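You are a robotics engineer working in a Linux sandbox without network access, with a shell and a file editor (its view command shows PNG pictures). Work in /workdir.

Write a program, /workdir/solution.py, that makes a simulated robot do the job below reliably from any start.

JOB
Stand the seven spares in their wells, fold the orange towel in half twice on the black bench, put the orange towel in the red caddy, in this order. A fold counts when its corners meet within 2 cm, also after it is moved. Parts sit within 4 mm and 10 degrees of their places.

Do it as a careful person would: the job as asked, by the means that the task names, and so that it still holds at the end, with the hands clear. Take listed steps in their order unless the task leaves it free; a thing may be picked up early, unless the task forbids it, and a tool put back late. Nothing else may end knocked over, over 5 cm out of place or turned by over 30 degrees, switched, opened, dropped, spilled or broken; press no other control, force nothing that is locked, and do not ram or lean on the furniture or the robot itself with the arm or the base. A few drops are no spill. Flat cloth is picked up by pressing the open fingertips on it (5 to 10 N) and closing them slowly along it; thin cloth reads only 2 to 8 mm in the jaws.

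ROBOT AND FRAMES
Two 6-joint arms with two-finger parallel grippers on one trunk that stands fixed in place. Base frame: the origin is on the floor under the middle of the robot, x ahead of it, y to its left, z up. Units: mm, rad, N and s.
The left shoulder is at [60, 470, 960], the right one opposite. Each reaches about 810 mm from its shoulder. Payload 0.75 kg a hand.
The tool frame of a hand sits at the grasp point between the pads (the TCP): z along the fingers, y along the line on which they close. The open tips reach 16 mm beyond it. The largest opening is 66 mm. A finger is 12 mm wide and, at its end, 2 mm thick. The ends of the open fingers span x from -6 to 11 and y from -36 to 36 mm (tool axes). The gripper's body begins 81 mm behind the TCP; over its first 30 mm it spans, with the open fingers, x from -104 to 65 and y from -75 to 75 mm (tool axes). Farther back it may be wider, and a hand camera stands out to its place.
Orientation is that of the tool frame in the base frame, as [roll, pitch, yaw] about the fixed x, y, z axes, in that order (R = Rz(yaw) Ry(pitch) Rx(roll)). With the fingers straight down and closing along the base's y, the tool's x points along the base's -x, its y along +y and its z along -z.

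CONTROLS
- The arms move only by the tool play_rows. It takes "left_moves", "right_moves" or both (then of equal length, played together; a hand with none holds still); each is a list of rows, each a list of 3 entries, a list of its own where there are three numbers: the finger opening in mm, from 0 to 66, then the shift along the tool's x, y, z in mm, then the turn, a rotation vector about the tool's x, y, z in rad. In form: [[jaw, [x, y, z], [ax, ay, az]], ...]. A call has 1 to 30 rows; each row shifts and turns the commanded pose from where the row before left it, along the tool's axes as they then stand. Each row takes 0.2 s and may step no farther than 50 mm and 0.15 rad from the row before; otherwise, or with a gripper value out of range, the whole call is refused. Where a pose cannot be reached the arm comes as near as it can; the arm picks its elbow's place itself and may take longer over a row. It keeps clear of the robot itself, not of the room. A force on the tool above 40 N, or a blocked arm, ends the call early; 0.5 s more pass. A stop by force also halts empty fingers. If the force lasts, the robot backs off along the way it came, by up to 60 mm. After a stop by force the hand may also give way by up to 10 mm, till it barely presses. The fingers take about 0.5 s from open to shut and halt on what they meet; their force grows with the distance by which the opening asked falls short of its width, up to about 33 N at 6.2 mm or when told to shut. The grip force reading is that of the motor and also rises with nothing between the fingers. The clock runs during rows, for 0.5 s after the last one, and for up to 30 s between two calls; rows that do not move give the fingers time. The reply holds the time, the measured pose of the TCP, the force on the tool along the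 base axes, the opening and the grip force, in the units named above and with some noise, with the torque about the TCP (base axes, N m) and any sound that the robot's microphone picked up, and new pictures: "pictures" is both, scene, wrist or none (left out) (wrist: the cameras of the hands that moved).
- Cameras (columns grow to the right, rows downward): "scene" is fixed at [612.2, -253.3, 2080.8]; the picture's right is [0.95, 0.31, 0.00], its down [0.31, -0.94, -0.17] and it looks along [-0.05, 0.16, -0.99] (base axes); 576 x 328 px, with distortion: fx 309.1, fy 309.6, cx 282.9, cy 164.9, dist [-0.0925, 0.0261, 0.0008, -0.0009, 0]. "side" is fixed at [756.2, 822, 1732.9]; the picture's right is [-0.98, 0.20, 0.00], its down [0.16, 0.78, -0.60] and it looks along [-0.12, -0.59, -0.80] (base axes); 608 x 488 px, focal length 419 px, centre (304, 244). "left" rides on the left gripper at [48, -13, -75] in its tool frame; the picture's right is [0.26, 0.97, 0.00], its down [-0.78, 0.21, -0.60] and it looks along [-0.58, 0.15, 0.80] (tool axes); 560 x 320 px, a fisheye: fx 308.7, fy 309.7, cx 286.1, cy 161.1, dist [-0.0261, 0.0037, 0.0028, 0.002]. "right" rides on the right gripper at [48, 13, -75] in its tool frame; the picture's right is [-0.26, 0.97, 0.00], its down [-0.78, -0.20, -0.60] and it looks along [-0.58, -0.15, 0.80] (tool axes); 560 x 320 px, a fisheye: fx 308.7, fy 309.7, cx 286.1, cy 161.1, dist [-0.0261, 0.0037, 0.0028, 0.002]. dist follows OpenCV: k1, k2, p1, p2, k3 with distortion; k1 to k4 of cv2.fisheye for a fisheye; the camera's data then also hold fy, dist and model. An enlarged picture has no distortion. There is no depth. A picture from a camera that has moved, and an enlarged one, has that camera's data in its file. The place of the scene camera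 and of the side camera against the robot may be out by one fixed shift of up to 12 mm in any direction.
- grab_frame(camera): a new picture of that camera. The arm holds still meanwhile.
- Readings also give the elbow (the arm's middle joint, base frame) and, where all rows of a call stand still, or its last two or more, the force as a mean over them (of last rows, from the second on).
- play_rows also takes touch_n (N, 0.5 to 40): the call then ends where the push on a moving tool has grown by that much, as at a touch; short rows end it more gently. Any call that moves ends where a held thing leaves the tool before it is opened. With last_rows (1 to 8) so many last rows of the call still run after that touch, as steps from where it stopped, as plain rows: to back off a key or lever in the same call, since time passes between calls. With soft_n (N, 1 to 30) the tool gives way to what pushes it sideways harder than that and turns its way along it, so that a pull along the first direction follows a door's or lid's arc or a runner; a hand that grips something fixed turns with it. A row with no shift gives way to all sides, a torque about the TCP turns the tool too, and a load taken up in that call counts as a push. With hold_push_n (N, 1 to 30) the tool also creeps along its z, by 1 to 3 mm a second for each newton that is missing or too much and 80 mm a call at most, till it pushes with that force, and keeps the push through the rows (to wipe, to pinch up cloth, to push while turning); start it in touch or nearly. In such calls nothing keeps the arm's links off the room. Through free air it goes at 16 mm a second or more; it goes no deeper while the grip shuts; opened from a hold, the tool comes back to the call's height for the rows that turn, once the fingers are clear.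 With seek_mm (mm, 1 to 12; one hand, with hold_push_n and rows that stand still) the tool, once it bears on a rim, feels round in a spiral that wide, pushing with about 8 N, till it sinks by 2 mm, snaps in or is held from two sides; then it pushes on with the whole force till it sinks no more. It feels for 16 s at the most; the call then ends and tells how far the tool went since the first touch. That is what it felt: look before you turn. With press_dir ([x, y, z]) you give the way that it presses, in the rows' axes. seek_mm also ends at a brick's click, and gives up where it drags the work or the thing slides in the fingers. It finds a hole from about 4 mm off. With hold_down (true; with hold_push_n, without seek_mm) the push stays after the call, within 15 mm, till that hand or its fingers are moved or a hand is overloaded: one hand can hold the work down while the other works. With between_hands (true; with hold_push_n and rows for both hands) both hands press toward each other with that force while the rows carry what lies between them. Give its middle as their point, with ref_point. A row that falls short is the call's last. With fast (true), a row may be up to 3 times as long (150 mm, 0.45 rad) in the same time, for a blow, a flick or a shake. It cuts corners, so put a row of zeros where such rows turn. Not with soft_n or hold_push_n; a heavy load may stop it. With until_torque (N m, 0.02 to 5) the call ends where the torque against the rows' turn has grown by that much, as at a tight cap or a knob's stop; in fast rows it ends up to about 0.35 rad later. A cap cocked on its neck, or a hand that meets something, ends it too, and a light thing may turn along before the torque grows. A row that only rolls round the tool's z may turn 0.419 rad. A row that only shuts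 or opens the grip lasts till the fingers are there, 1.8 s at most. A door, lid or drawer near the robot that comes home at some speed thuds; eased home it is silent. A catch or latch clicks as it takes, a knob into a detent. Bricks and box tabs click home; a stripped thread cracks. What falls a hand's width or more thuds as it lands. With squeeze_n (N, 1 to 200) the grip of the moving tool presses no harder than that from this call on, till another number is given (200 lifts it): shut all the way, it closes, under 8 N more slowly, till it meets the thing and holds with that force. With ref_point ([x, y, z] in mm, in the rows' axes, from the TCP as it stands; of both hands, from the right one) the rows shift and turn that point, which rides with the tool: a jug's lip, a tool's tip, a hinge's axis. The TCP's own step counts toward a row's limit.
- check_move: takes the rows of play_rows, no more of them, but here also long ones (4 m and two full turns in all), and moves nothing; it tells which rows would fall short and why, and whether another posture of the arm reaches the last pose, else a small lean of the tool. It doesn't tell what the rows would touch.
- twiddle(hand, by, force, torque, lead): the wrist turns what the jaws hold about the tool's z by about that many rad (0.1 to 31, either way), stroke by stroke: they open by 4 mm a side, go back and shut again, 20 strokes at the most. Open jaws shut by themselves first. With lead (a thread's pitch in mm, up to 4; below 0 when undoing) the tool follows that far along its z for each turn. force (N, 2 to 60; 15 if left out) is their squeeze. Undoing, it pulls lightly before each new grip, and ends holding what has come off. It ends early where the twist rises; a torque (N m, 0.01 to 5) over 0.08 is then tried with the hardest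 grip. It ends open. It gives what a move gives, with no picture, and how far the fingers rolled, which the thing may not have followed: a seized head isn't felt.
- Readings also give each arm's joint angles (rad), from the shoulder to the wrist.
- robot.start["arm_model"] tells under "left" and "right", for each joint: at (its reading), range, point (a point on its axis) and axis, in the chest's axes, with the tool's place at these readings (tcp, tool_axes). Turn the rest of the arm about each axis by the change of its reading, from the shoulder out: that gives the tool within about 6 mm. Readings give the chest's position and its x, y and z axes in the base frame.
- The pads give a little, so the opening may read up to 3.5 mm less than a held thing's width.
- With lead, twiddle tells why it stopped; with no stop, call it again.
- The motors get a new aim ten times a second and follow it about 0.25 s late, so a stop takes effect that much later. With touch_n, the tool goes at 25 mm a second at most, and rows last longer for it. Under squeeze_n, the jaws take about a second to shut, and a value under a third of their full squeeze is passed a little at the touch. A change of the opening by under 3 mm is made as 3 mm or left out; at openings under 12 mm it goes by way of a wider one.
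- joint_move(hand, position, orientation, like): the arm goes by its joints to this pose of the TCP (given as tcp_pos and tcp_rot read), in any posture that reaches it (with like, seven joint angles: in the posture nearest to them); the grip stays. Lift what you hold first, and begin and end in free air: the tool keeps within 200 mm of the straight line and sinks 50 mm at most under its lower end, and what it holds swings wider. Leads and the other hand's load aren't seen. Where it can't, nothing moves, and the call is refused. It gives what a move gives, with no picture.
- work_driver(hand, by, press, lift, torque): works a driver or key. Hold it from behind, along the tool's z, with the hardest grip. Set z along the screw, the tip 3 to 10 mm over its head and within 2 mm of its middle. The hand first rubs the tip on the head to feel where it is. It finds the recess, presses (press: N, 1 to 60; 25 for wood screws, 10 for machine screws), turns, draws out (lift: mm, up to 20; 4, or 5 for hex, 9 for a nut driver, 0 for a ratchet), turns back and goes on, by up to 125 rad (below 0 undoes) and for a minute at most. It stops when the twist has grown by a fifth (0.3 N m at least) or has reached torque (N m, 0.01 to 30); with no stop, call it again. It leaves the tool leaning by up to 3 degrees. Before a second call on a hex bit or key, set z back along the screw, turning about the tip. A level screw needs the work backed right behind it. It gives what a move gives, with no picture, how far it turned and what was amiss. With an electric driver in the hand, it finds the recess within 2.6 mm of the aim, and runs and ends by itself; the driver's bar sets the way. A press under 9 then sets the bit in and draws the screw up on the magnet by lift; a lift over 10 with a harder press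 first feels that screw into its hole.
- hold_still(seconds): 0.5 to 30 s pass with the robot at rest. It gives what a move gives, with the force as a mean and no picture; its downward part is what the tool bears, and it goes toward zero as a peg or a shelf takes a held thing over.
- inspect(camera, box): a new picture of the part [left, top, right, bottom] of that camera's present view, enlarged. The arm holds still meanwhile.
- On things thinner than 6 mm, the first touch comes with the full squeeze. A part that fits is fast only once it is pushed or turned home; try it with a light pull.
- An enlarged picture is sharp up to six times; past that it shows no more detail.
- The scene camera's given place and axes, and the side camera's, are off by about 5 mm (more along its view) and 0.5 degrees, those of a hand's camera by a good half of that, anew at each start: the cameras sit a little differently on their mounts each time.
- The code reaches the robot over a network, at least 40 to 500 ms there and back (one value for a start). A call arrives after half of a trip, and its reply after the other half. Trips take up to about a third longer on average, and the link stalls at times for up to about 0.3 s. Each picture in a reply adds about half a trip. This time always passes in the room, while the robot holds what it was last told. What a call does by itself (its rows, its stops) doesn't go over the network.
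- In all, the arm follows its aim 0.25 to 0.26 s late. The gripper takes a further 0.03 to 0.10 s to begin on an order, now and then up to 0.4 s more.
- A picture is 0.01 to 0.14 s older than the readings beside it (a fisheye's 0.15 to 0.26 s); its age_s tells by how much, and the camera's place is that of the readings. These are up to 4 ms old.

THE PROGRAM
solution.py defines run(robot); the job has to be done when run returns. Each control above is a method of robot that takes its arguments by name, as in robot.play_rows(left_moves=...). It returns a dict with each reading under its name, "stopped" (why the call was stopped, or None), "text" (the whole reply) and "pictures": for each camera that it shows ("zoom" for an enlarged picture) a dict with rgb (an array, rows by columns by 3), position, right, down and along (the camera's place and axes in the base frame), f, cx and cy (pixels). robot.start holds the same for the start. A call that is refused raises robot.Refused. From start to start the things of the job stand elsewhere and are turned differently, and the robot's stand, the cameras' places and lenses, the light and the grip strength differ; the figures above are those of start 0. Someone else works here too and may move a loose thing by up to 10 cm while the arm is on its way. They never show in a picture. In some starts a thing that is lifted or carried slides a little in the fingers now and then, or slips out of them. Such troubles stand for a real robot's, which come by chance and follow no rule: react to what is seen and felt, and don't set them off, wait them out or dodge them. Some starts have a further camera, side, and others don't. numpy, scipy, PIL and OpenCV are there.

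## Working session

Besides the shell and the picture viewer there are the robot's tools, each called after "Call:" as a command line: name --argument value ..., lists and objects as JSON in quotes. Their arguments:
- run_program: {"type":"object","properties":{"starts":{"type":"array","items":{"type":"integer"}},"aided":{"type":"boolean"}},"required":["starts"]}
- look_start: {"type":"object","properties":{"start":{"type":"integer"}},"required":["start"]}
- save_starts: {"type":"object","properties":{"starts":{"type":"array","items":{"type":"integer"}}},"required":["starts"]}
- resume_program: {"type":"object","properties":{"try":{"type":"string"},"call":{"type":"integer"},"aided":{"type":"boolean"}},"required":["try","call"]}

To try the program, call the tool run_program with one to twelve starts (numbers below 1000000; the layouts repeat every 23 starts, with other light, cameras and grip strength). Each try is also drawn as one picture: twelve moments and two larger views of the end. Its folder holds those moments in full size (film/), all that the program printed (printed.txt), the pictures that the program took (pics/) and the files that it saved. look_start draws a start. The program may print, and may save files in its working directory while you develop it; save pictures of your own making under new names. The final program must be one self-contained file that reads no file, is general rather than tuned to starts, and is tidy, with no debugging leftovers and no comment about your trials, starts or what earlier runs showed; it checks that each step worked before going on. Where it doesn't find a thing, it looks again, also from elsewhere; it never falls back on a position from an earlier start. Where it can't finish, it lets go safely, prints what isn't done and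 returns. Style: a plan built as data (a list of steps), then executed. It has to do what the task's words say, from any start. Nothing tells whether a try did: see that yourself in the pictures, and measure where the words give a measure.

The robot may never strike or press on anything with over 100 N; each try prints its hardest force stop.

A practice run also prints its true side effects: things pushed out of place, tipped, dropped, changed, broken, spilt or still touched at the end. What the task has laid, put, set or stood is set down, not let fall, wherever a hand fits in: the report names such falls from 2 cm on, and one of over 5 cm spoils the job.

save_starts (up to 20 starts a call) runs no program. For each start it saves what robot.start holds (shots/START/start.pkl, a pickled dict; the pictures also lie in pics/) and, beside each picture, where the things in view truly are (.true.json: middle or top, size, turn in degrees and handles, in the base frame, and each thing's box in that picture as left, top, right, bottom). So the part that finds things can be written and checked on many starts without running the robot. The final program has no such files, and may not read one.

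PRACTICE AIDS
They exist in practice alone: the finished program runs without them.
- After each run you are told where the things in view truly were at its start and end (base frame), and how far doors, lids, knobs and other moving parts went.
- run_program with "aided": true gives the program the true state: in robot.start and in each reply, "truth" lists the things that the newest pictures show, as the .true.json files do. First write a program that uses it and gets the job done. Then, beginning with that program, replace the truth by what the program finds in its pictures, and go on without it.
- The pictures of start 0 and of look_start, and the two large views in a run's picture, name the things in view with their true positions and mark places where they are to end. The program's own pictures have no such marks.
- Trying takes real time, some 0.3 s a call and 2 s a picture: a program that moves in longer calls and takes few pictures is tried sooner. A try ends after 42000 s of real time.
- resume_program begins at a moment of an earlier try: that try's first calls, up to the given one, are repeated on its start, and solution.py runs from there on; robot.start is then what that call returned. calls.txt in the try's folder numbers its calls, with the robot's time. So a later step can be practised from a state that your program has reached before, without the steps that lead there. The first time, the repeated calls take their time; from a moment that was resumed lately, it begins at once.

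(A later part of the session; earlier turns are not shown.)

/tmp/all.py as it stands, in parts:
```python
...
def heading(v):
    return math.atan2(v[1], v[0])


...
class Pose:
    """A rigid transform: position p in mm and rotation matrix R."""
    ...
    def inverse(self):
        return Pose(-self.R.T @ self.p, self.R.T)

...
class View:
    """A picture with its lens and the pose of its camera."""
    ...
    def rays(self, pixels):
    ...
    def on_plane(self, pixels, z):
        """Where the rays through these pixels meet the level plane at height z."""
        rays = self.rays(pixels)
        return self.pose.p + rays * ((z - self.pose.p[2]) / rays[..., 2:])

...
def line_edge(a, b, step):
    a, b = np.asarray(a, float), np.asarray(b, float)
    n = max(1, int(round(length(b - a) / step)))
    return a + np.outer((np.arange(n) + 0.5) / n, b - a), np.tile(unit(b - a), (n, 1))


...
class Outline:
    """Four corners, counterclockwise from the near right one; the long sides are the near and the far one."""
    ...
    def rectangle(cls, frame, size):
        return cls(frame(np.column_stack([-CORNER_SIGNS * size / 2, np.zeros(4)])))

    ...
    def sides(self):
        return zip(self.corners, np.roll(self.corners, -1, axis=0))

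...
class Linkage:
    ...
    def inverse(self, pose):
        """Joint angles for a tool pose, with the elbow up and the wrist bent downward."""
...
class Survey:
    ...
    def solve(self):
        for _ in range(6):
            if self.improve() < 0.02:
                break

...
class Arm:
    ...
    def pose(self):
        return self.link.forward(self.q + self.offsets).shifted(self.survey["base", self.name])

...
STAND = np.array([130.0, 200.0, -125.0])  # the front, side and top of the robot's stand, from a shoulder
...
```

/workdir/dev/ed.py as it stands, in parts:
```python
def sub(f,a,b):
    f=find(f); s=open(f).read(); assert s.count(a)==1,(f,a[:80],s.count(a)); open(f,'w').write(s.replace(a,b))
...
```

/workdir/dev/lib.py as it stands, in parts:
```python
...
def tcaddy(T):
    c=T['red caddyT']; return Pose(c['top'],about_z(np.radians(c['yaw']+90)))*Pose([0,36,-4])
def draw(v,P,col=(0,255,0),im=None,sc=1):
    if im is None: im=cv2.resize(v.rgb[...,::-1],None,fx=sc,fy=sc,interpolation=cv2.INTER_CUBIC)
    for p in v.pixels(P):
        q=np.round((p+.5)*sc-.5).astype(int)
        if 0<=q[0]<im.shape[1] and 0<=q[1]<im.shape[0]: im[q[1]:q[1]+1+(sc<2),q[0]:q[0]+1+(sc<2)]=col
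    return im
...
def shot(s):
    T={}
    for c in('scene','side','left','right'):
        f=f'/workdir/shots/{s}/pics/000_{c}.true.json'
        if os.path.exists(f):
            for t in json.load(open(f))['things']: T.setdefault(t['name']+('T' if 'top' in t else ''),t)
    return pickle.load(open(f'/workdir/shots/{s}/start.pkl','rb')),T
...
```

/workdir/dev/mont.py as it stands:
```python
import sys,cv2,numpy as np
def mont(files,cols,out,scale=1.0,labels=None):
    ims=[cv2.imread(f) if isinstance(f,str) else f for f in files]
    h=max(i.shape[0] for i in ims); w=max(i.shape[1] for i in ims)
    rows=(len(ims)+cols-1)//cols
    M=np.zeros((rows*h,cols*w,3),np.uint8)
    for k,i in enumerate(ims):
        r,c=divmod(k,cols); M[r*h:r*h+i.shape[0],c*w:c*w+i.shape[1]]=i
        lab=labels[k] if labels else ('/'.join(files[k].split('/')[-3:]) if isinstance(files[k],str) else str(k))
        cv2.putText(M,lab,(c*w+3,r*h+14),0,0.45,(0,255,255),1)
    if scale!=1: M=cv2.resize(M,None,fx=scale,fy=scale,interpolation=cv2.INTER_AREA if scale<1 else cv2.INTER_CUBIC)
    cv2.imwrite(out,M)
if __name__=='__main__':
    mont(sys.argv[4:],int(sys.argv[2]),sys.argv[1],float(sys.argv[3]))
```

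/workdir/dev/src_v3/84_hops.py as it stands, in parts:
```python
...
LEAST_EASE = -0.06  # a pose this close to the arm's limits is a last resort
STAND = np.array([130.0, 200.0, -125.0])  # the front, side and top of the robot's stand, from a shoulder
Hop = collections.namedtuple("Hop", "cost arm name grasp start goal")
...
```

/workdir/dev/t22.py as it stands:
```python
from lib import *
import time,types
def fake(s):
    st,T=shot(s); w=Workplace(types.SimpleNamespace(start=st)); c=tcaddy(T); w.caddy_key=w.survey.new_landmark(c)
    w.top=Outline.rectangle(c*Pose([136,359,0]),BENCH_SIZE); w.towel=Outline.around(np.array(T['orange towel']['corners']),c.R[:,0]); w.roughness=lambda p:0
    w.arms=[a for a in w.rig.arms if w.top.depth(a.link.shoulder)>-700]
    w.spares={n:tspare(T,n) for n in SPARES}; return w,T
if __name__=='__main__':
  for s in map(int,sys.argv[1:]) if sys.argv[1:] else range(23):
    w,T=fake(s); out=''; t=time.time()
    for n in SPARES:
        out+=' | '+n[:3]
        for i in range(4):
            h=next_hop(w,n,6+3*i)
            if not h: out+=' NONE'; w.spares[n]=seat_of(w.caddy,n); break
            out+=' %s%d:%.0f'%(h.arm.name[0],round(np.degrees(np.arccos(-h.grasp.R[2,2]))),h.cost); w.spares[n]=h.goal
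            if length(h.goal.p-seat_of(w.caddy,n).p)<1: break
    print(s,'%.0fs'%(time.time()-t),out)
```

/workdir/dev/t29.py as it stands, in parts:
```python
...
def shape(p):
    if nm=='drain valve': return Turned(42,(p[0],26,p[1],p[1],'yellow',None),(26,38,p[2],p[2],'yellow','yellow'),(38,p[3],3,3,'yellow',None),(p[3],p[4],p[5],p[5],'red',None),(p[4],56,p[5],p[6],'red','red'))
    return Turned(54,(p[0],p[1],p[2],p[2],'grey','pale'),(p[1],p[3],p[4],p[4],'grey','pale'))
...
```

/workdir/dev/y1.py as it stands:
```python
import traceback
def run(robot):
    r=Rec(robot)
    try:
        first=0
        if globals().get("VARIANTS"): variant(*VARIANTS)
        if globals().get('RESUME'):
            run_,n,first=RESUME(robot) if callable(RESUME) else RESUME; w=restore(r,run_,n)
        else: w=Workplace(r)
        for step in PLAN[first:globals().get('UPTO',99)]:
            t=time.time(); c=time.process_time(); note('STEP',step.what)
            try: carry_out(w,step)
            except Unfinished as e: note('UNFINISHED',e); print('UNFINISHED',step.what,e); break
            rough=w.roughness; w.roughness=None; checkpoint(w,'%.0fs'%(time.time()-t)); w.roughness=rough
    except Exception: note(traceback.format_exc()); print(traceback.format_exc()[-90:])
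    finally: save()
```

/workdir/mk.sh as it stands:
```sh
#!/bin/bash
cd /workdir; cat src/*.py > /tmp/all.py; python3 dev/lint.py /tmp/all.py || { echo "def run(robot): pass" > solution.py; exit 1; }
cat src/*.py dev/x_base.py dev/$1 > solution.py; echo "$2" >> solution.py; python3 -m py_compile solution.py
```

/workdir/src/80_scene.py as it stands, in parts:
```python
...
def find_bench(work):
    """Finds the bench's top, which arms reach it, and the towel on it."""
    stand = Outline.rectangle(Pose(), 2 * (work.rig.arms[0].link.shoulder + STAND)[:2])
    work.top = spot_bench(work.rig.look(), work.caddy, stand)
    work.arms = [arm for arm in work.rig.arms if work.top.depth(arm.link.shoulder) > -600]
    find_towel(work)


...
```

```bash
cd /workdir && cat dev/lib.py dev/ed.py; ls shots | wc -l; cat > dev/t96.py <<'E'
from lib import *
import os
from t22 import fake
for s in sorted(map(int,os.listdir('/workdir/shots'))):
    try: st,T=shot(s); c=tcaddy(T)
    except Exception as e: continue
    sh=[c.inverse()(np.array([60,y,960.])) for y in (470,-470)]
    a=np.degrees(heading(c.R[:,0]))
    if abs(a)>20:
        tw=c.inverse()(np.array(T['orange towel']['corners']))
        print(s,s%23,round(a),np.round(sh).tolist(),np.round(tw[:,:2]).tolist())
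E
cd dev && python3 t96.py
```

```text
import glob,pickle,json,sys,os
sys.path.insert(0,'/workdir/dev')
for _f in sorted(glob.glob('/workdir/src/*.py')): exec(compile(open(_f).read(),_f,'exec'))
from mont import mont
np.set_printoptions(precision=2,suppress=True,linewidth=170)
def dec(p):
    p=dict(p)
    if p['rgb'].ndim<3: p['rgb']=cv2.imdecode(p['rgb'],1)[...,::-1]
    return p
def rundir(run,s=None): return glob.glob(f'/workdir/runs/{int(run):03d}_'+('*' if s is None else f'start{s}'))[0]
def load(run,s=None): return pickle.load(open(rundir(run,s)+'/log.pkl','rb'))
def wr(n,rgb): cv2.imwrite('/workdir/view/'+n,np.ascontiguousarray(rgb[...,::-1]) if rgb.ndim==3 else rgb)
def rpose(d,h): return Pose(d[h+'_tcp_pos'],Rotation.from_euler('xyz',d[h+'_tcp_rot']).as_matrix())
def truths(L):
    T={}
    for n,k,o in L[:6]:
        for t in o.get('truth',[]): T.setdefault(t['name']+('T' if 'top' in t else ''),t)
    return T
def tcaddy(T):
    c=T['red caddyT']; return Pose(c['top'],about_z(np.radians(c['yaw']+90)))*Pose([0,36,-4])
def draw(v,P,col=(0,255,0),im=None,sc=1):
    if im is None: im=cv2.resize(v.rgb[...,::-1],None,fx=sc,fy=sc,interpolation=cv2.INTER_CUBIC)
    for p in v.pixels(P):
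        q=np.round((p+.5)*sc-.5).astype(int)
        if 0<=q[0]<im.shape[1] and 0<=q[1]<im.shape[0]: im[q[1]:q[1]+1+(sc<2),q[0]:q[0]+1+(sc<2)]=col
    return im
def note(*a): print(*a)
TN={'grease pot':'grease pot','descaler bottle':'small descaler bottle','thermostat carton':'yellow thermostat carton','drain valve':'drain valve','anode rod':'anode rod','sealant stick':'sealant stick','lamp carton':'blue lamp carton'}
def tspare(T,n):
    t=T[TN[n]]; return Pose(t['centre'][:2]+[t['foot_top_z'][0]],about_z(np.radians(t['yaw']+90)))
def lview(o):
    v=View(dec(list(o['pictures'].values())[0])); v.pose=Pose(*o['vpose']); v.source=(o['arm'] or 'scene',None,None)
    if o['arm']: v.hidden=finger_shade(v,Pose(*o['tool']).inverse()*v.pose,o['width'],2.5)
    return v
def shot(s):
    T={}
    for c in('scene','side','left','right'):
        f=f'/workdir/shots/{s}/pics/000_{c}.true.json'
        if os.path.exists(f):
            for t in json.load(open(f))['things']: T.setdefault(t['name']+('T' if 'top' in t else ''),t)
    return pickle.load(open(f'/workdir/shots/{s}/start.pkl','rb')),T
D26=[23,25,26,28,30,31,33,35,36,38]
def otruth(o): return {t['name']+('T' if 'top' in t else ''):t for t in o.get('truth',[])}
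def gauge(L):
    """true frame -> program's frame, by the caddy"""
    C=[o for n,k,o in L if 'caddy' in o][0]['caddy']; T=truths(L); t=tcaddy(T); return Pose(C[0]-t.p)
def starts(run): return sorted(int(d.split('start')[-1]) for d in glob.glob(f'/workdir/runs/{int(run):03d}_*'))
def numbered(L):
    n=-1
    for nm,k,o in L:
        n+=nm!='check_move'; yield n,nm,k,o
def crop(v,P,size=160,im=None,pad=50):
    px=v.pixels(P); w=int(min(np.ptp(px,axis=0).max()+pad,400))
    return cv2.resize(cv2.getRectSubPix(v.rgb[...,::-1].copy() if im is None else im,(w,w),tuple(map(float,np.clip((px.max(0)+px.min(0))/2,0,v.size-1)))),(size,size),interpolation=cv2.INTER_AREA)
def mosaics(L):
    grp=[]
    for n,nm,k,o in numbered(L+[('end',{},{})]):
        if nm=='inspect' and k['camera']=='scene' and o.get('what') in(None,'tile') and o.get('bench'): grp.append(o)
        elif grp:
            T={}
            for g in grp: T.update(otruth(g))
            yield n-1,grp,T; grp=[]
def disc(c,r,step):
    g=np.arange(-r,r+.1,step); return c+np.array([(x,y,0) for x in g for y in g if x*x+y*y<=r*r])
def stance_of(t): return 'standing' if t['tilt']<20 else 'lying' if 70<t['tilt']<110 else 'upside down' if t['tilt']>160 else None
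def rawview(run,s,n):
    f=glob.glob(rundir(run,s)+'/pics/%03d_*.png'%n)[0]; p=json.load(open(f[:-3]+'json')); p=p['camera'] if isinstance(p.get('camera'),dict) else p; p['rgb']=cv2.imread(f)[...,::-1].copy(); v=View(p); v.hidden=None; v.source=("scene",); return v
def rawbench(run,s):
    fs=sorted(glob.glob(rundir(run,s)+'/pics/*.png')); ns=[int(os.path.basename(f).split('_')[0]) for f in fs if 'scene' in f]; n=[k for k in ns if k>0][0]
    v=rawview(run,s,n); rough=spot_caddy(v)[0]; z=rawview(run,s,n+1); ray=np.append(unit(rough.p-z.pose.p),np.zeros(3))
    fit=fit_caddy(z,rough,np.column_stack([loose(6,6,0,0.01,0.03),40*ray])); return fit.pose,spot_bench(v,fit.pose,Outline.rectangle(Pose(),np.array([380,1340])))
def sub(f,a,b):
    f=find(f); s=open(f).read(); assert s.count(a)==1,(f,a[:80],s.count(a)); open(f,'w').write(s.replace(a,b))
def find(f):
    import glob
    return f if '/' in f else glob.glob('/workdir/src/'+f+'*')[0]
def swap(f,name,new):
    """replace top-level def/class, or 'Class.method'"""
    import ast
    f=find(f); s=open(f).read(); body=ast.parse(s).body
    for part in name.split('.'):
        node=[n for n in body if getattr(n,'name',None)==part][0]; body=node.body
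    L=s.split('\n'); a=min([node.lineno]+[d.lineno for d in node.decorator_list])-1; b=node.end_lineno
    if not new:
        while b<len(L)-1 and not L[b].strip(): b+=1
    open(f,'w').write('\n'.join(L[:a]+(new.rstrip('\n').lstrip('\n').split('\n') if new else [])+L[b:]))
180
21 21 -48 [[-1144.0, 895.0, 219.0], [-446.0, 266.0, 219.0]] [[-130.0, 192.0], [121.0, 210.0], [90.0, 608.0], [-152.0, 590.0]]
44 21 -48 [[-1145.0, 1094.0, 214.0], [-446.0, 465.0, 214.0]] [[-129.0, 191.0], [122.0, 210.0], [90.0, 608.0], [-152.0, 590.0]]
136 21 -48 [[-1145.0, 1094.0, 212.0], [-446.0, 465.0, 212.0]] [[-129.0, 191.0], [122.0, 210.0], [90.0, 608.0], [-152.0, 590.0]]
159 21 -48 [[-1145.0, 1094.0, 211.0], [-446.0, 465.0, 211.0]] [[-129.0, 191.0], [122.0, 210.0], [90.0, 608.0], [-152.0, 590.0]]
274 21 -48 [[-1145.0, 1094.0, 213.0], [-446.0, 465.0, 213.0]] [[-129.0, 191.0], [122.0, 210.0], [90.0, 608.0], [-152.0, 590.0]]
296 20 43 [[-233.0, 658.0, 216.0], [-874.0, -29.0, 216.0]] [[-108.0, 204.0], [144.0, 222.0], [114.0, 619.0], [-129.0, 601.0]]
1056 21 -48 [[-1145.0, 1094.0, 216.0], [-446.0, 465.0, 216.0]] [[-129.0, 191.0], [122.0, 210.0], [90.0, 608.0], [-152.0, 590.0]]
1079 21 87 [[-363.0, 600.0, 210.0], [-1301.0, 551.0, 210.0]] [[-130.0, 192.0], [121.0, 211.0], [90.0, 608.0], [-152.0, 590.0]]
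1148 21 -48 [[-1145.0, 1094.0, 216.0], [-446.0, 465.0, 216.0]] [[-129.0, 191.0], [122.0, 210.0], [90.0, 608.0], [-152.0, 590.0]]
```

```bash
cd /workdir/dev && cat > t97.py <<'E'
from lib import *
ims=[]
for s in (296,274,1079):
    st,T=shot(s)
    for c in ('scene','side'):
        if c in st['pictures']:
            v=View(st['pictures'][c]); 
            P=np.concatenate([line_edge(a,b,15)[0] for a,b in Outline.rectangle(Pose([0,0,835]),np.array([380,1340])).sides()])
            im=draw(v,P,sc=2); ims.append(cv2.resize(im,(int(im.shape[1]*520/im.shape[0]),520)))
        else: ims.append(np.zeros((520,640,3),np.uint8))
rows=[np.hstack(ims[i:i+2]) for i in (0,2,4)]
W=max(r.shape[1] for r in rows)
cv2.imwrite('../view/a.png',np.vstack([np.pad(r,((0,0),(0,W-r.shape[1]),(0,0))) for r in rows]))
E
python3 t97.py; python3 t22.py 296 1079 21 274
```

```text
296 4s  | gre l30:4 | des l20:2 | the l20:3 | dra l10:3 | ano NONE | sea NONE | lam l0:3
1079 2s  | gre l45:5 | des l30:3 | the l30:4 | dra l10:3 | ano NONE | sea l0:1 | lam l0:3
21 2s  | gre r50:9 r10:2 | des NONE | the r30:4 r0:1 | dra r0:2 | ano r0:1 | sea r55:27 r0:1 | lam r0:2
274 2s  | gre r40:4 | des r20:2 | the r10:2 | dra r0:2 | ano r0:1 | sea r20:3 | lam r0:2
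```

View /workdir/view/a.png

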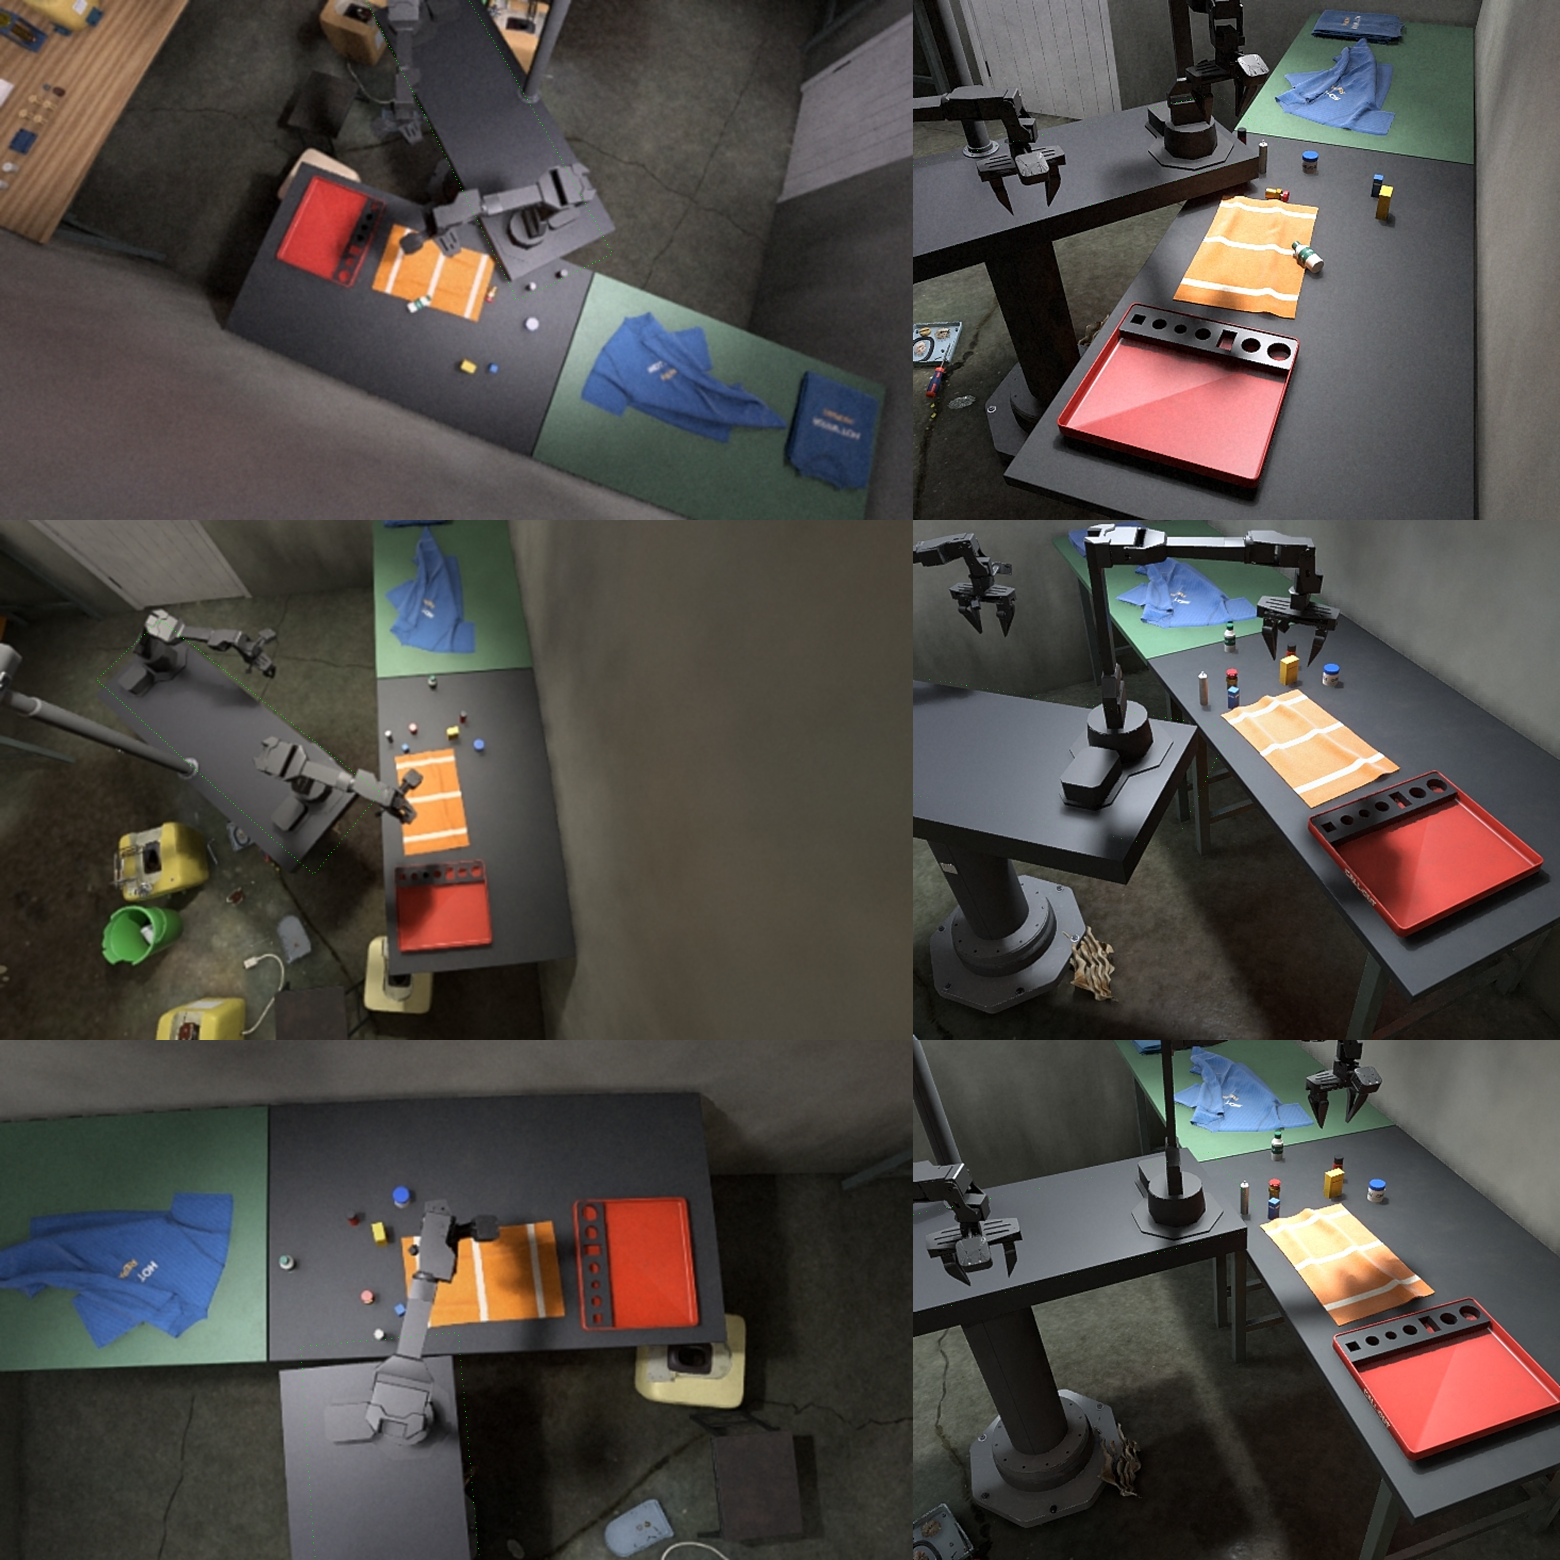

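```bash
cd /workdir/dev && cat > t97.py <<'E'
from lib import *
def tri(s,pa,pb):
    st,T=shot(s); A,B=View(st['pictures']['scene']),View(st['pictures']['side'])
    pa=np.array(pa)*328/520; pb=(np.array(pb)-[913,0])*488/520
    M=np.zeros((3,3)); b=np.zeros(3)
    for v,p in((A,pa),(B,pb)):
        r=v.rays(p); P=np.eye(3)-np.outer(r,r); M+=P; b+=P@v.pose.p
    return np.linalg.solve(M,b), B.on_plane(pb,835), A.on_plane(pa,835)
print(tri(296,(511,279),(1259,157)))
print(tri(274,(367,779-520),(1197,726-520)))
print(tri(274,(290,870-520),(1124,862-520)))
print(tri(1079,(452,1357-1040),(1247,1232-1040)))
print(tri(1079,(279,1371-1040),(1203,1146-1040)))
st,T=shot(296); print(st['arm_model']['left'])
E
python3 t97.py; cat ../src/40_fingers.py
```

```text
(array([171.46, 599.17, 818.13]), array([196.66, 583.6 , 835.  ]), array([174.62, 599.27, 835.  ]))
(array([ 200.63, -588.62,  814.99]), array([ 175.12, -594.2 ,  835.  ]), array([ 199.8 , -599.44,  835.  ]))
(array([-235.17, -594.04,  827.6 ]), array([-241.39, -601.04,  835.  ]), array([-233.86, -593.3 ,  835.  ]))
(array([173.07, 614.41, 816.88]), array([196.96, 606.91, 835.  ]), array([171.67, 610.85, 835.  ]))
(array([-233.36,  636.67,  839.62]), array([-229.61,  660.86,  835.  ]), array([-244.14,  614.65,  835.  ]))
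{'at': [0.19827, -0.21101, 0.0, 1.77744, 0.00035, 1.59366, 0.19705], 'range': [[-3.05433, 3.05433], [-1.81514, 1.22173], [0.0, 0.0], [0.03491, 3.10669], [-3.05433, 3.05433], [-1.8326, 2.19911], [-3.05433, 3.05433]], 'point': [[60.0, 470.0, -48.1], [60.0, 470.0, 0.0], [60.0, 470.0, 0.0], [55.5, 470.9, 305.8], [251.6, 431.5, 306.7], [349.6, 411.8, 307.1], [347.7, 412.2, 202.4]], 'axis': [[0.0, 0.0, -1.0], [0.197, 0.9804, 0.0], [0.0, 0.0, 0.0], [0.197, 0.9804, 0.0], [-0.9804, 0.197, -0.0043], [0.197, 0.9804, -0.0004], [0.0182, -0.0033, 0.9998]], 'slides': [False, False, False, False, False, False, False], 'tcp': [346.1, 412.5, 107.4], 'tool_axes': [[-0.9998, 0.0003, 0.0174], [0.0004, 1.0, 0.0033], [-0.0174, 0.0033, -0.9998]]}
# ---------------------------------------------------------------- the gripper's shape

FINGER_SECTIONS = np.array([  # z, least x, greatest x, thickness; tool axes
    [16.5, -5, 5, 2], [2, -6, 10, 6], [-13, -8, 14.5, 11], [-28, -10, 18.5, 17],
    [-43, -12, 23, 23], [-49, -13, 29, 24], [-57, -14, 31, 24], [-66, -15, 28, 24], [-81, -17, 28, 24]])


def finger_shade(view, camera, width, margin):
    """Mask of the pixels that the fingers hide; camera is the camera's pose in the tool's axes."""
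    mask, to_camera = np.zeros(view.rgb.shape[:2], np.uint8), camera.inverse()
    for side in (-1, 1):
        rings = [[(x, side * (width / 2 + y), z) for x in (low, high) for y in (0, thick)]
                 for z, low, high, thick in FINGER_SECTIONS]
        for near, far in zip(rings, rings[1:]):
            pixels = np.clip(view.lens(to_camera(near + far)), -8000, 8000)
            cv2.fillConvexPoly(mask, cv2.convexHull(np.round(pixels).astype(np.int32)), 1)
    size = 2 * int(round(margin * view.focal[0] / 100)) + 1
    return cv2.dilate(mask, cv2.getStructuringElement(cv2.MORPH_ELLIPSE, (size, size)))


def hand_boxes(jaw):
    """The fingers, the gripper's body, its camera and the wrist, as least and greatest corners in the tool's axes."""
    boxes = [((-104, -75, -115), (65, 75, -81)), ((25, -35, -90), (66, 35, -62)), ((-70, -70, -270), (70, 70, -115))]
    sections = np.column_stack([np.interp(np.arange(0, 8.1, 0.5), np.arange(9), column) for column in FINGER_SECTIONS.T])
    for near, far in zip(sections, sections[1:]):
        _, low, high, thick = (near + far) / 2
        for y in (jaw / 2, -jaw / 2 - thick):
            boxes.append(((low, y, far[0]), (high, y + thick, near[0])))
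    return np.array(boxes, float)


def box_corners(boxes):
    return np.concatenate([boxes[:, pick, [0, 1, 2]] for pick in itertools.product((0, 1), repeat=3)])


def box_gap(boxes, points):
    """The least distance of these points from the boxes; negative where one is inside."""
    if len(points) == 0:
        return np.inf
    beyond = np.maximum(boxes[:, 0] - points[:, None], points[:, None] - boxes[:, 1])
    return float(np.min(np.linalg.norm(np.maximum(beyond, 0), axis=2) + np.minimum(beyond.max(axis=2), 0)))
```

```bash
cd /workdir/dev && python3 - <<'E'
from ed import *
sub('84','STAND = np.array([130.0, 200.0, -125.0])','STAND = np.array([130.0, 145.0, -122.0])')
sub('80','2 * (work.rig.arms[0].link.shoulder + STAND)[:2])','2 * (work.rig.arms[0].link.shoulder + STAND)[:2] + [0, 110])')
E
python3 t22.py 296 1079 21 44 136; diff -r ../src src_v3
```

```text
296 2s  | gre l30:4 | des l20:2 | the l20:3 | dra l10:3 | ano l0:2 | sea l0:2 | lam l0:3
1079 2s  | gre l45:5 | des l30:3 | the l30:4 | dra l10:3 | ano l10:1 | sea l0:1 | lam l0:3
21 2s  | gre r50:9 r10:2 | des NONE | the r30:4 r0:1 | dra r0:2 | ano r0:1 | sea r55:27 r0:1 | lam r0:2
44 2s  | gre r40:4 | des r20:2 | the r10:2 | dra r0:2 | ano r0:1 | sea r20:3 | lam r0:2
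136 2s  | gre r40:4 | des r20:2 | the r10:2 | dra r0:2 | ano r0:1 | sea r20:3 | lam r0:2
diff -r ../src/38_cloth.py src_v3/38_cloth.py
117c117
<     clear = step.max(axis=1) >= np.clip(np.percentile(step.max(axis=1), 65), 0.53, 0.62)
---
>     clear = step.max(axis=1) >= np.clip(np.percentile(step.max(axis=1), 65), 0.45, 0.62)
diff -r ../src/80_scene.py src_v3/80_scene.py
15d14
<         self.pinch_trim = collections.Counter()  # how far beyond the towel's middle line each hand aims
62c61
<     stand = Outline.rectangle(Pose(), 2 * (work.rig.arms[0].link.shoulder + STAND)[:2] + [0, 110])
---
>     stand = Outline.rectangle(Pose(), 2 * (work.rig.arms[0].link.shoulder + STAND)[:2])
diff -r ../src/84_hops.py src_v3/84_hops.py
5c5
< STAND = np.array([130.0, 145.0, -122.0])  # the front, side and top of the robot's stand, from a shoulder
---
> STAND = np.array([130.0, 200.0, -125.0])  # the front, side and top of the robot's stand, from a shoulder
diff -r ../src/88_cloth_handling.py src_v3/88_cloth_handling.py
5c5,6
< PINCH_FROM_END, PINCH_JAW, PINCH_PUSH, SLIDE_PUSH = 27.0, 50.0, 9.0, 4.0
---
> PINCHES = [(50, 0, 9.5), (52, 4, 9.5), (56, 8, 9.5), (56, -2, 9.5), (66, 2, 30)]  # opening, shift and thickest hold of each try
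> PINCH_PUSH, SLIDE_PUSH = 9.0, 4.0
32c33
< def end_borders(corners, inward, depth=100):
---
> def end_borders(corners, inward):
35c36
<     lines = [(near + depth * inward, near + 8 * inward), (far + 8 * inward, far + depth * inward),
---
>     lines = [(near + 100 * inward, near + 8 * inward), (far + 8 * inward, far + 100 * inward),
100c101
<     """Slides the flat cloth under the fingertips; each arm's stroke is a point and a shift."""
---
>     """Slides the flat cloth under the fingertips; each arm's stroke is a point, the way that the hand faces and a shift."""
102,104c103,105
<     routes = {arm: first_in_reach(arm, ([tips_at(point + part * shift, arm.outward(point), 0, pitch) for part in (0, 1)]
<                                         for pitch in free_pitches(work, point, arm.outward(point))))
<               for arm, (point, shift) in strokes.items()}
---
>     routes = {arm: first_in_reach(arm, ([tips_at(point + part * shift, facing, 0, pitch) for part in (0, 1)]
>                                         for pitch in free_pitches(work, point, facing)))
>               for arm, (point, facing, shift) in strokes.items()}
109c110
<     note("slid", [(route[1].p - route[0].p, arm.pose.p - route[1].p) for arm, route in routes.items()])
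---
>     note("slid", [(route[1].inverse() * arm.pose).p for arm, route in routes.items()])
114c115,118
<     """Presses the open fingertips on the flat cloth at these poses and closes them slowly along it, till each hand holds it."""
---
>     """Presses the open fingertips on the flat cloth at these poses and closes them slowly along it, till each hand holds it.
> 
>     A hand that gathers more than one fold opens along the cloth, which smooths it out, and tries again a little aside.
>     """
117,120c121,123
<     for jaw in (PINCH_JAW, PINCH_JAW + 8, OPEN):
<         press_cloth(rig, {arm: goals[arm] for arm in arms}, jaw, PINCH_PUSH)
<         jaws = [*np.arange(jaw, 0, -4), 0, 0, 0]
<         rig.play({arm: [None] * len(jaws) for arm in arms}, jaws, hold_push_n=PINCH_PUSH)
---
>     for jaw, aside, most in PINCHES:
>         press_cloth(rig, {arm: goals[arm].shifted(aside * work.towel.across) for arm in arms}, jaw, PINCH_PUSH)
>         rub(rig, arms, [*np.arange(jaw, 0, -4), 0, 0, 0])
123,124c126,132
<         rig.lines({arm: [goals[arm].shifted(UP * 20)] for arm in arms}, 50.0, rest=2)
<         arms = [arm for arm in arms if arm.width < LEAST_CLOTH]
---
>         for arm in arms:
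>             if arm.width > most:
>                 rub(rig, [arm], [*np.arange(16, OPEN, 4), OPEN, OPEN])
>         rig.lines({arm: [goals[arm].shifted(UP * 20)] for arm in arms}, 50.0)
>         arms = [arm for arm in arms if not LEAST_CLOTH < arm.width < most]
>         if arms:
>             peek(work, arms[0], 150)
130,138c138,140
< def imbalance(work, arm, inward):
<     """Looks how much more of the towel lies beyond the pinching fingers than before them."""
<     view, across, tips = work.rig.look(arm), work.towel.across, at_height(arm.pose(TIP * UP), work.bench)
<     corners = tips - PINCH_FROM_END * inward + np.outer([-108, 108], across)
<     sides = [cloth_side(view, *line, CLOTH, 30) for line in end_borders(corners, inward, 55)[:2]]
<     if None in sides:
<         raise Mishap("the towel's sides aren't where they should be")
<     note("sides", [(np.mean(side, axis=0) - tips) @ across for side in sides])
<     return 2 * (np.mean(sides, axis=(0, 1)) - tips) @ across
---
> def rub(rig, arms, jaws):
>     """Takes the fingers through these openings while they press on the cloth."""
>     rig.play({arm: [None] * len(jaws) for arm in arms}, jaws, hold_push_n=PINCH_PUSH)
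diff -r ../src/90_towel.py src_v3/90_towel.py
3c3,5
< OPEN_TOWEL, HALF_TOWEL, QUARTER_TOWEL = (400.0, 260.0), (395.0, 124.0), (200.0, 129.0)
---
> OPEN_TOWEL, HALF_TOWEL, QUARTER_TOWEL = (400.0, 248.0), (395.0, 124.0), (200.0, 129.0)
> PINCH_FROM_END = 27.0
> PINCH_BIAS = -2.3  # shortens the upper half, which slides forward as it is laid down
18a21,29
> def cloth_middle(work, middle):
>     """Where to pinch for equal halves: toward wrinkles that hide cloth, and away from those that a finger would catch."""
>     across, offsets = work.towel.across, np.arange(-100.0, 101, 10)
>     wrinkles = work.roughness(middle + np.outer(offsets, across)) ** 3
>     shift = wrinkles @ (offsets - 55 * np.sign(offsets)) / wrinkles.sum() / 3
>     note("wrinkle shift", shift)
>     return middle + across * (np.clip(shift, -2, 2) + work.dither(1.0))
> 
> 
27,28c38,41
< def needed_pull(work):
<     """How far the open towel has to come toward the robot for its middle line to be within easy reach."""
---
> def spread_towel(work):
>     """Draws the open towel's near edge toward the robot where a pleat narrows it or its middle line is hard to reach."""
>     across, ends = work.top.across, towel_ends(work)
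> 
30,31c43,44
<         holds = [(arm, corners.mean(axis=0) + PINCH_FROM_END * inward - pull * work.towel.across + CLOTH * UP, inward)
<                  for arm, corners, inward in towel_ends(work)]
---
>         holds = [(arm, corners.mean(axis=0) + PINCH_FROM_END * inward - pull * across + CLOTH * UP, inward)
>                  for arm, corners, inward in ends]
35,59c48,58
<     pulls = np.arange(0, max(work.top.depth(work.towel.corners).min() - 20, 1), 10)
<     return max(pulls, key=lambda pull: min(ease(pull), 0.15)) if ease(0) < 0.02 else 0
< 
< 
< def smooth_towel(work, view):
<     """Draws the wrinkles out of the open towel's ends: by its near edge if the bench has room, else by its far one."""
<     pull, strokes = needed_pull(work), {}
<     ends = [(arm, find_end(view, corners, inward, CLOTH, 30), inward) for arm, corners, inward in towel_ends(work)]
<     by_far_edge = not pull and min(work.top.depth(corners[1]) for _, corners, _ in ends) < OPEN_TOWEL[1] + 15
<     way = work.towel.across * (1 if by_far_edge else -1)
<     for arm, corners, inward in ends:
<         hidden = max(OPEN_TOWEL[1] - length(corners[1] - corners[0]), 0)
<         strokes[arm] = corners[int(by_far_edge)] - 22 * way + 40 * inward + CLOTH * UP, (hidden + pull + 18) * way
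<     note("spread", pull, by_far_edge)
<     slide_cloth(work, strokes)
<     find_towel(work)
< 
< 
< def check_halves(work):
<     """Looks whether each hand has pinched the towel's middle line, and notes how to aim the next time if not."""
<     errors = {arm.name: imbalance(work, arm, inward) for arm, _, inward in towel_ends(work)}
<     note("imbalance", *errors.values())
<     work.pinch_trim.update({hand: np.clip(error / 4, -3, 3) for hand, error in errors.items()})
<     if max(map(abs, errors.values())) > 11 + work.attempt:
<         raise Mishap("the fingers hold the towel off its middle")
---
>     pulls = np.arange(0, max(work.top.depth(work.towel.corners).min(), 1), 10)
>     pull, strokes = max(pulls, key=lambda pull: min(ease(pull), 0.15)) if ease(0) < 0.02 else 0, {}
>     for arm, (near, far), inward in ends:
>         pleat = OPEN_TOWEL[1] - length(far - near)
>         shift = min(pull + pleat * (pleat > 18), work.top.depth(near))
>         if shift > 0:
>             strokes[arm] = near + 30 * across + 40 * inward + CLOTH * UP, inward, -(shift + 20) * across
>     note("spread", pull, len(strokes))
>     if strokes:
>         slide_cloth(work, strokes)
>         find_towel(work)
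65c64
<     view = find_towel(work)
---
>     find_towel(work)
70c69
<     smooth_towel(work, view)
---
>     spread_towel(work)
75c74,75
<         holds.append(sight_end(work, arm, corners, inward, CLOTH).mean(axis=0) + PINCH_FROM_END * inward)
---
>         middle = sight_end(work, arm, corners, inward, CLOTH).mean(axis=0) + PINCH_FROM_END * inward
>         holds.append(cloth_middle(work, middle) + PINCH_BIAS * work.towel.across)
83,84c83
<     pinch(work, {arm: route[0].shifted(work.pinch_trim[arm.name] * across) for arm, route in routes.items()})
<     check_halves(work)
---
>     pinch(work, {arm: route[0] for arm, route in routes.items()})
```

```bash
cd /workdir && cp -r src dev/src_v4 && ./mk.sh y1.py "TRIES=6;SHOW=1;UPTO=11"
```

```text
(no output)
```

Call:
run_program --starts '[274,296,1079,44]' --aided true

```text
start 274: the program ran to its end; ended at 546 s after 309 calls; force stops 0; side effects: none; picture: runs/098_start274/film.png
truly, at the start (base frame, mm): grease pot middle [592.0, -853.0, 771.0], turned -93.0 degrees; small descaler bottle middle [698.0, -532.0, 789.0], turned -75.0 degrees; yellow thermostat carton middle [566.0, -739.0, 782.0], turned -38.0 degrees; drain valve middle [485.0, -598.0, 775.0], turned -102.0 degrees; anode rod middle [396.0, -545.0, 796.0], turned -165.0 degrees; sealant stick middle [651.0, -728.0, 783.0], turned -132.0 degrees; blue lamp carton middle [400.0, -626.0, 775.0], turned 73.0 degrees; orange towel middle [299.0, -833.0, 752.0], its own corners [[68.0, -889.0, 750.0], [250.0, -1063.0, 752.0], [525.0, -773.0, 750.0], [349.0, -605.0, 750.0]], 97% lying open; black bench top [370.0, -971.0, 747.0], turned -138.0 degrees; red caddy top [-14.0, -1137.0, 751.0], turned -138.0 degrees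; red caddy middle [13.0, -1113.0, 762.0], turned -138.0 degrees
truly, at the end (base frame, mm): grease pot middle [187.0, -1141.0, 775.0], turned -157.0 degrees; small descaler bottle middle [152.0, -1103.0, 793.0], turned -154.0 degrees; yellow thermostat carton middle [120.0, -1067.0, 786.0], turned -139.0 degrees; drain valve middle [88.0, -1033.0, 779.0], turned -167.0 degrees; anode rod middle [58.0, -999.0, 800.0], turned 132.0 degrees; sealant stick middle [29.0, -967.0, 787.0], turned 179.0 degrees; blue lamp carton middle [0.0, -934.0, 779.0], turned 44.0 degrees; orange towel middle [299.0, -833.0, 752.0], its own corners [[68.0, -889.0, 750.0], [250.0, -1063.0, 752.0], [525.0, -773.0, 750.0], [349.0, -605.0, 750.0]], 97% lying open; black bench top [370.0, -971.0, 747.0], turned -138.0 degrees; red caddy top [-14.0, -1137.0, 751.0], turned -138.0 degrees; red caddy middle [13.0, -1113.0, 762.0], turned -138.0 degrees

start 296: the program ran to its end; ended at 585 s after 365 calls; force stops 0; side effects: none; picture: runs/098_start296/film.png
truly, at the start (base frame, mm): grease pot middle [174.0, 768.0, 768.0], turned 134.0 degrees; small descaler bottle middle [496.0, 531.0, 764.0], turned -90.0 degrees; yellow thermostat carton middle [438.0, 799.0, 779.0], turned 130.0 degrees; drain valve middle [253.0, 613.0, 758.0], turned -50.0 degrees; anode rod middle [121.0, 651.0, 793.0], turned -59.0 degrees; sealant stick middle [-4.0, 658.0, 780.0], turned -68.0 degrees; blue lamp carton middle [363.0, 843.0, 772.0], turned 133.0 degrees; orange towel middle [403.0, 452.0, 749.0], its own corners [[461.0, 223.0, 747.0], [633.0, 408.0, 749.0], [341.0, 678.0, 747.0], [175.0, 499.0, 747.0]], 97% lying open; black bench top [533.0, 503.0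, 744.0], turned -47.0 degrees; red caddy top [704.0, 121.0, 748.0], turned -47.0 degrees; red caddy middle [680.0, 147.0, 759.0], turned -47.0 degrees
truly, at the end (base frame, mm): grease pot middle [706.0, 321.0, 772.0], turned 13.0 degrees; small descaler bottle middle [668.0, 286.0, 790.0], turned -47.0 degrees; yellow thermostat carton middle [632.0, 253.0, 783.0], turned 133.0 degrees; drain valve middle [599.0, 222.0, 776.0], turned -165.0 degrees; anode rod middle [565.0, 192.0, 797.0], turned -137.0 degrees; sealant stick middle [534.0, 162.0, 784.0], turned -159.0 degrees; blue lamp carton middle [502.0, 132.0, 776.0], turned 132.0 degrees; orange towel middle [403.0, 452.0, 749.0], its own corners [[461.0, 223.0, 747.0], [633.0, 408.0, 749.0], [347.0, 678.0, 747.0], [175.0, 499.0, 747.0]], 97% lying open; black bench top [533.0, 503.0, 744.0], turned -47.0 degrees; red caddy top [705.0, 121.0, 748.0], turned -47.0 degrees; red caddy middle [680.0, 147.0, 759.0], turned -47.0 degrees

start 1079: the program ran to its end; ended at 545 s after 350 calls; force stops 0; side effects: none; picture: runs/098_start1079/film.png
truly, at the start (base frame, mm): grease pot middle [85.0, 1026.0, 774.0], turned 42.0 degrees; small descaler bottle middle [-217.0, 875.0, 792.0], turned 60.0 degrees; yellow thermostat carton middle [23.0, 928.0, 785.0], turned 97.0 degrees; drain valve middle [-20.0, 770.0, 778.0], turned 33.0 degrees; anode rod middle [6.0, 670.0, 798.0], turned -30.0 degrees; sealant stick middle [-45.0, 980.0, 786.0], turned 3.0 degrees; blue lamp carton middle [60.0, 730.0, 777.0], turned -152.0 degrees; orange towel middle [278.0, 805.0, 754.0], its own corners [[480.0, 681.0, 753.0], [474.0, 933.0, 755.0], [76.0, 923.0, 753.0], [81.0, 680.0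, 753.0]], 97% lying open; black bench top [325.0, 953.0, 750.0], turned -3.0 degrees; red caddy top [714.0, 799.0, 754.0], turned -3.0 degrees
truly, at the end (base frame, mm): grease pot middle [576.0, 945.0, 778.0], turned -22.0 degrees; small descaler bottle middle [573.0, 891.0, 796.0], turned -33.0 degrees; yellow thermostat carton middle [571.0, 843.0, 789.0], turned -3.0 degrees; drain valve middle [568.0, 798.0, 782.0], turned -31.0 degrees; anode rod middle [564.0, 751.0, 802.0], turned -61.0 degrees; sealant stick middle [563.0, 710.0, 790.0], turned -59.0 degrees; blue lamp carton middle [562.0, 665.0, 781.0], turned 177.0 degrees; orange towel middle [278.0, 805.0, 754.0], its own corners [[480.0, 681.0, 753.0], [474.0, 933.0, 755.0], [76.0, 923.0, 753.0], [81.0, 680.0, 753.0]], 97% lying open; black bench top [325.0, 953.0, 750.0], turned -3.0 degrees; red caddy top [715.0, 799.0, 754.0], turned -3.0 degrees; red caddy middle [679.0, 801.0, 765.0], turned -3.0 degrees

start 44: the program ran to its end; ended at 612 s after 370 calls; force stops 0; side effects: none; picture: runs/098_start44/film.png
truly, at the start (base frame, mm): grease pot middle [592.0, -853.0, 770.0], turned -93.0 degrees; small descaler bottle middle [698.0, -532.0, 788.0], turned -75.0 degrees; yellow thermostat carton middle [566.0, -739.0, 781.0], turned -38.0 degrees; drain valve middle [485.0, -598.0, 774.0], turned -102.0 degrees; anode rod middle [396.0, -545.0, 794.0], turned -165.0 degrees; sealant stick middle [651.0, -728.0, 782.0], turned -132.0 degrees; blue lamp carton middle [400.0, -626.0, 773.0], turned 73.0 degrees; orange towel middle [299.0, -833.0, 751.0], its own corners [[68.0, -889.0, 749.0], [250.0, -1063.0, 751.0], [525.0, -773.0, 749.0], [349.0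, -605.0, 749.0]], 97% lying open; black bench top [370.0, -971.0, 746.0], turned -138.0 degrees; red caddy top [-14.0, -1137.0, 750.0], turned -138.0 degrees; red caddy middle [13.0, -1113.0, 761.0], turned -138.0 degrees
truly, at the end (base frame, mm): grease pot middle [187.0, -1142.0, 774.0], turned -156.0 degrees; small descaler bottle middle [152.0, -1103.0, 792.0], turned -154.0 degrees; yellow thermostat carton middle [120.0, -1069.0, 785.0], turned -138.0 degrees; drain valve middle [88.0, -1033.0, 778.0], turned -175.0 degrees; anode rod middle [58.0, -999.0, 798.0], turned 134.0 degrees; sealant stick middle [29.0, -967.0, 786.0], turned -179.0 degrees; blue lamp carton middle [-1.0, -935.0, 777.0], turned 44.0 degrees; orange towel middle [299.0, -833.0, 751.0], its own corners [[68.0, -889.0, 749.0], [250.0, -1063.0, 751.0], [525.0, -773.0, 749.0], [349.0, -605.0, 749.0]], 97% lying open; black bench top [370.0, -971.0, 746.0], turned -138.0 degrees; red caddy top [-14.0, -1138.0, 750.0], turned -138.0 degrees; red caddy middle [13.0, -1113.0, 761.0], turned -138.0 degrees
```

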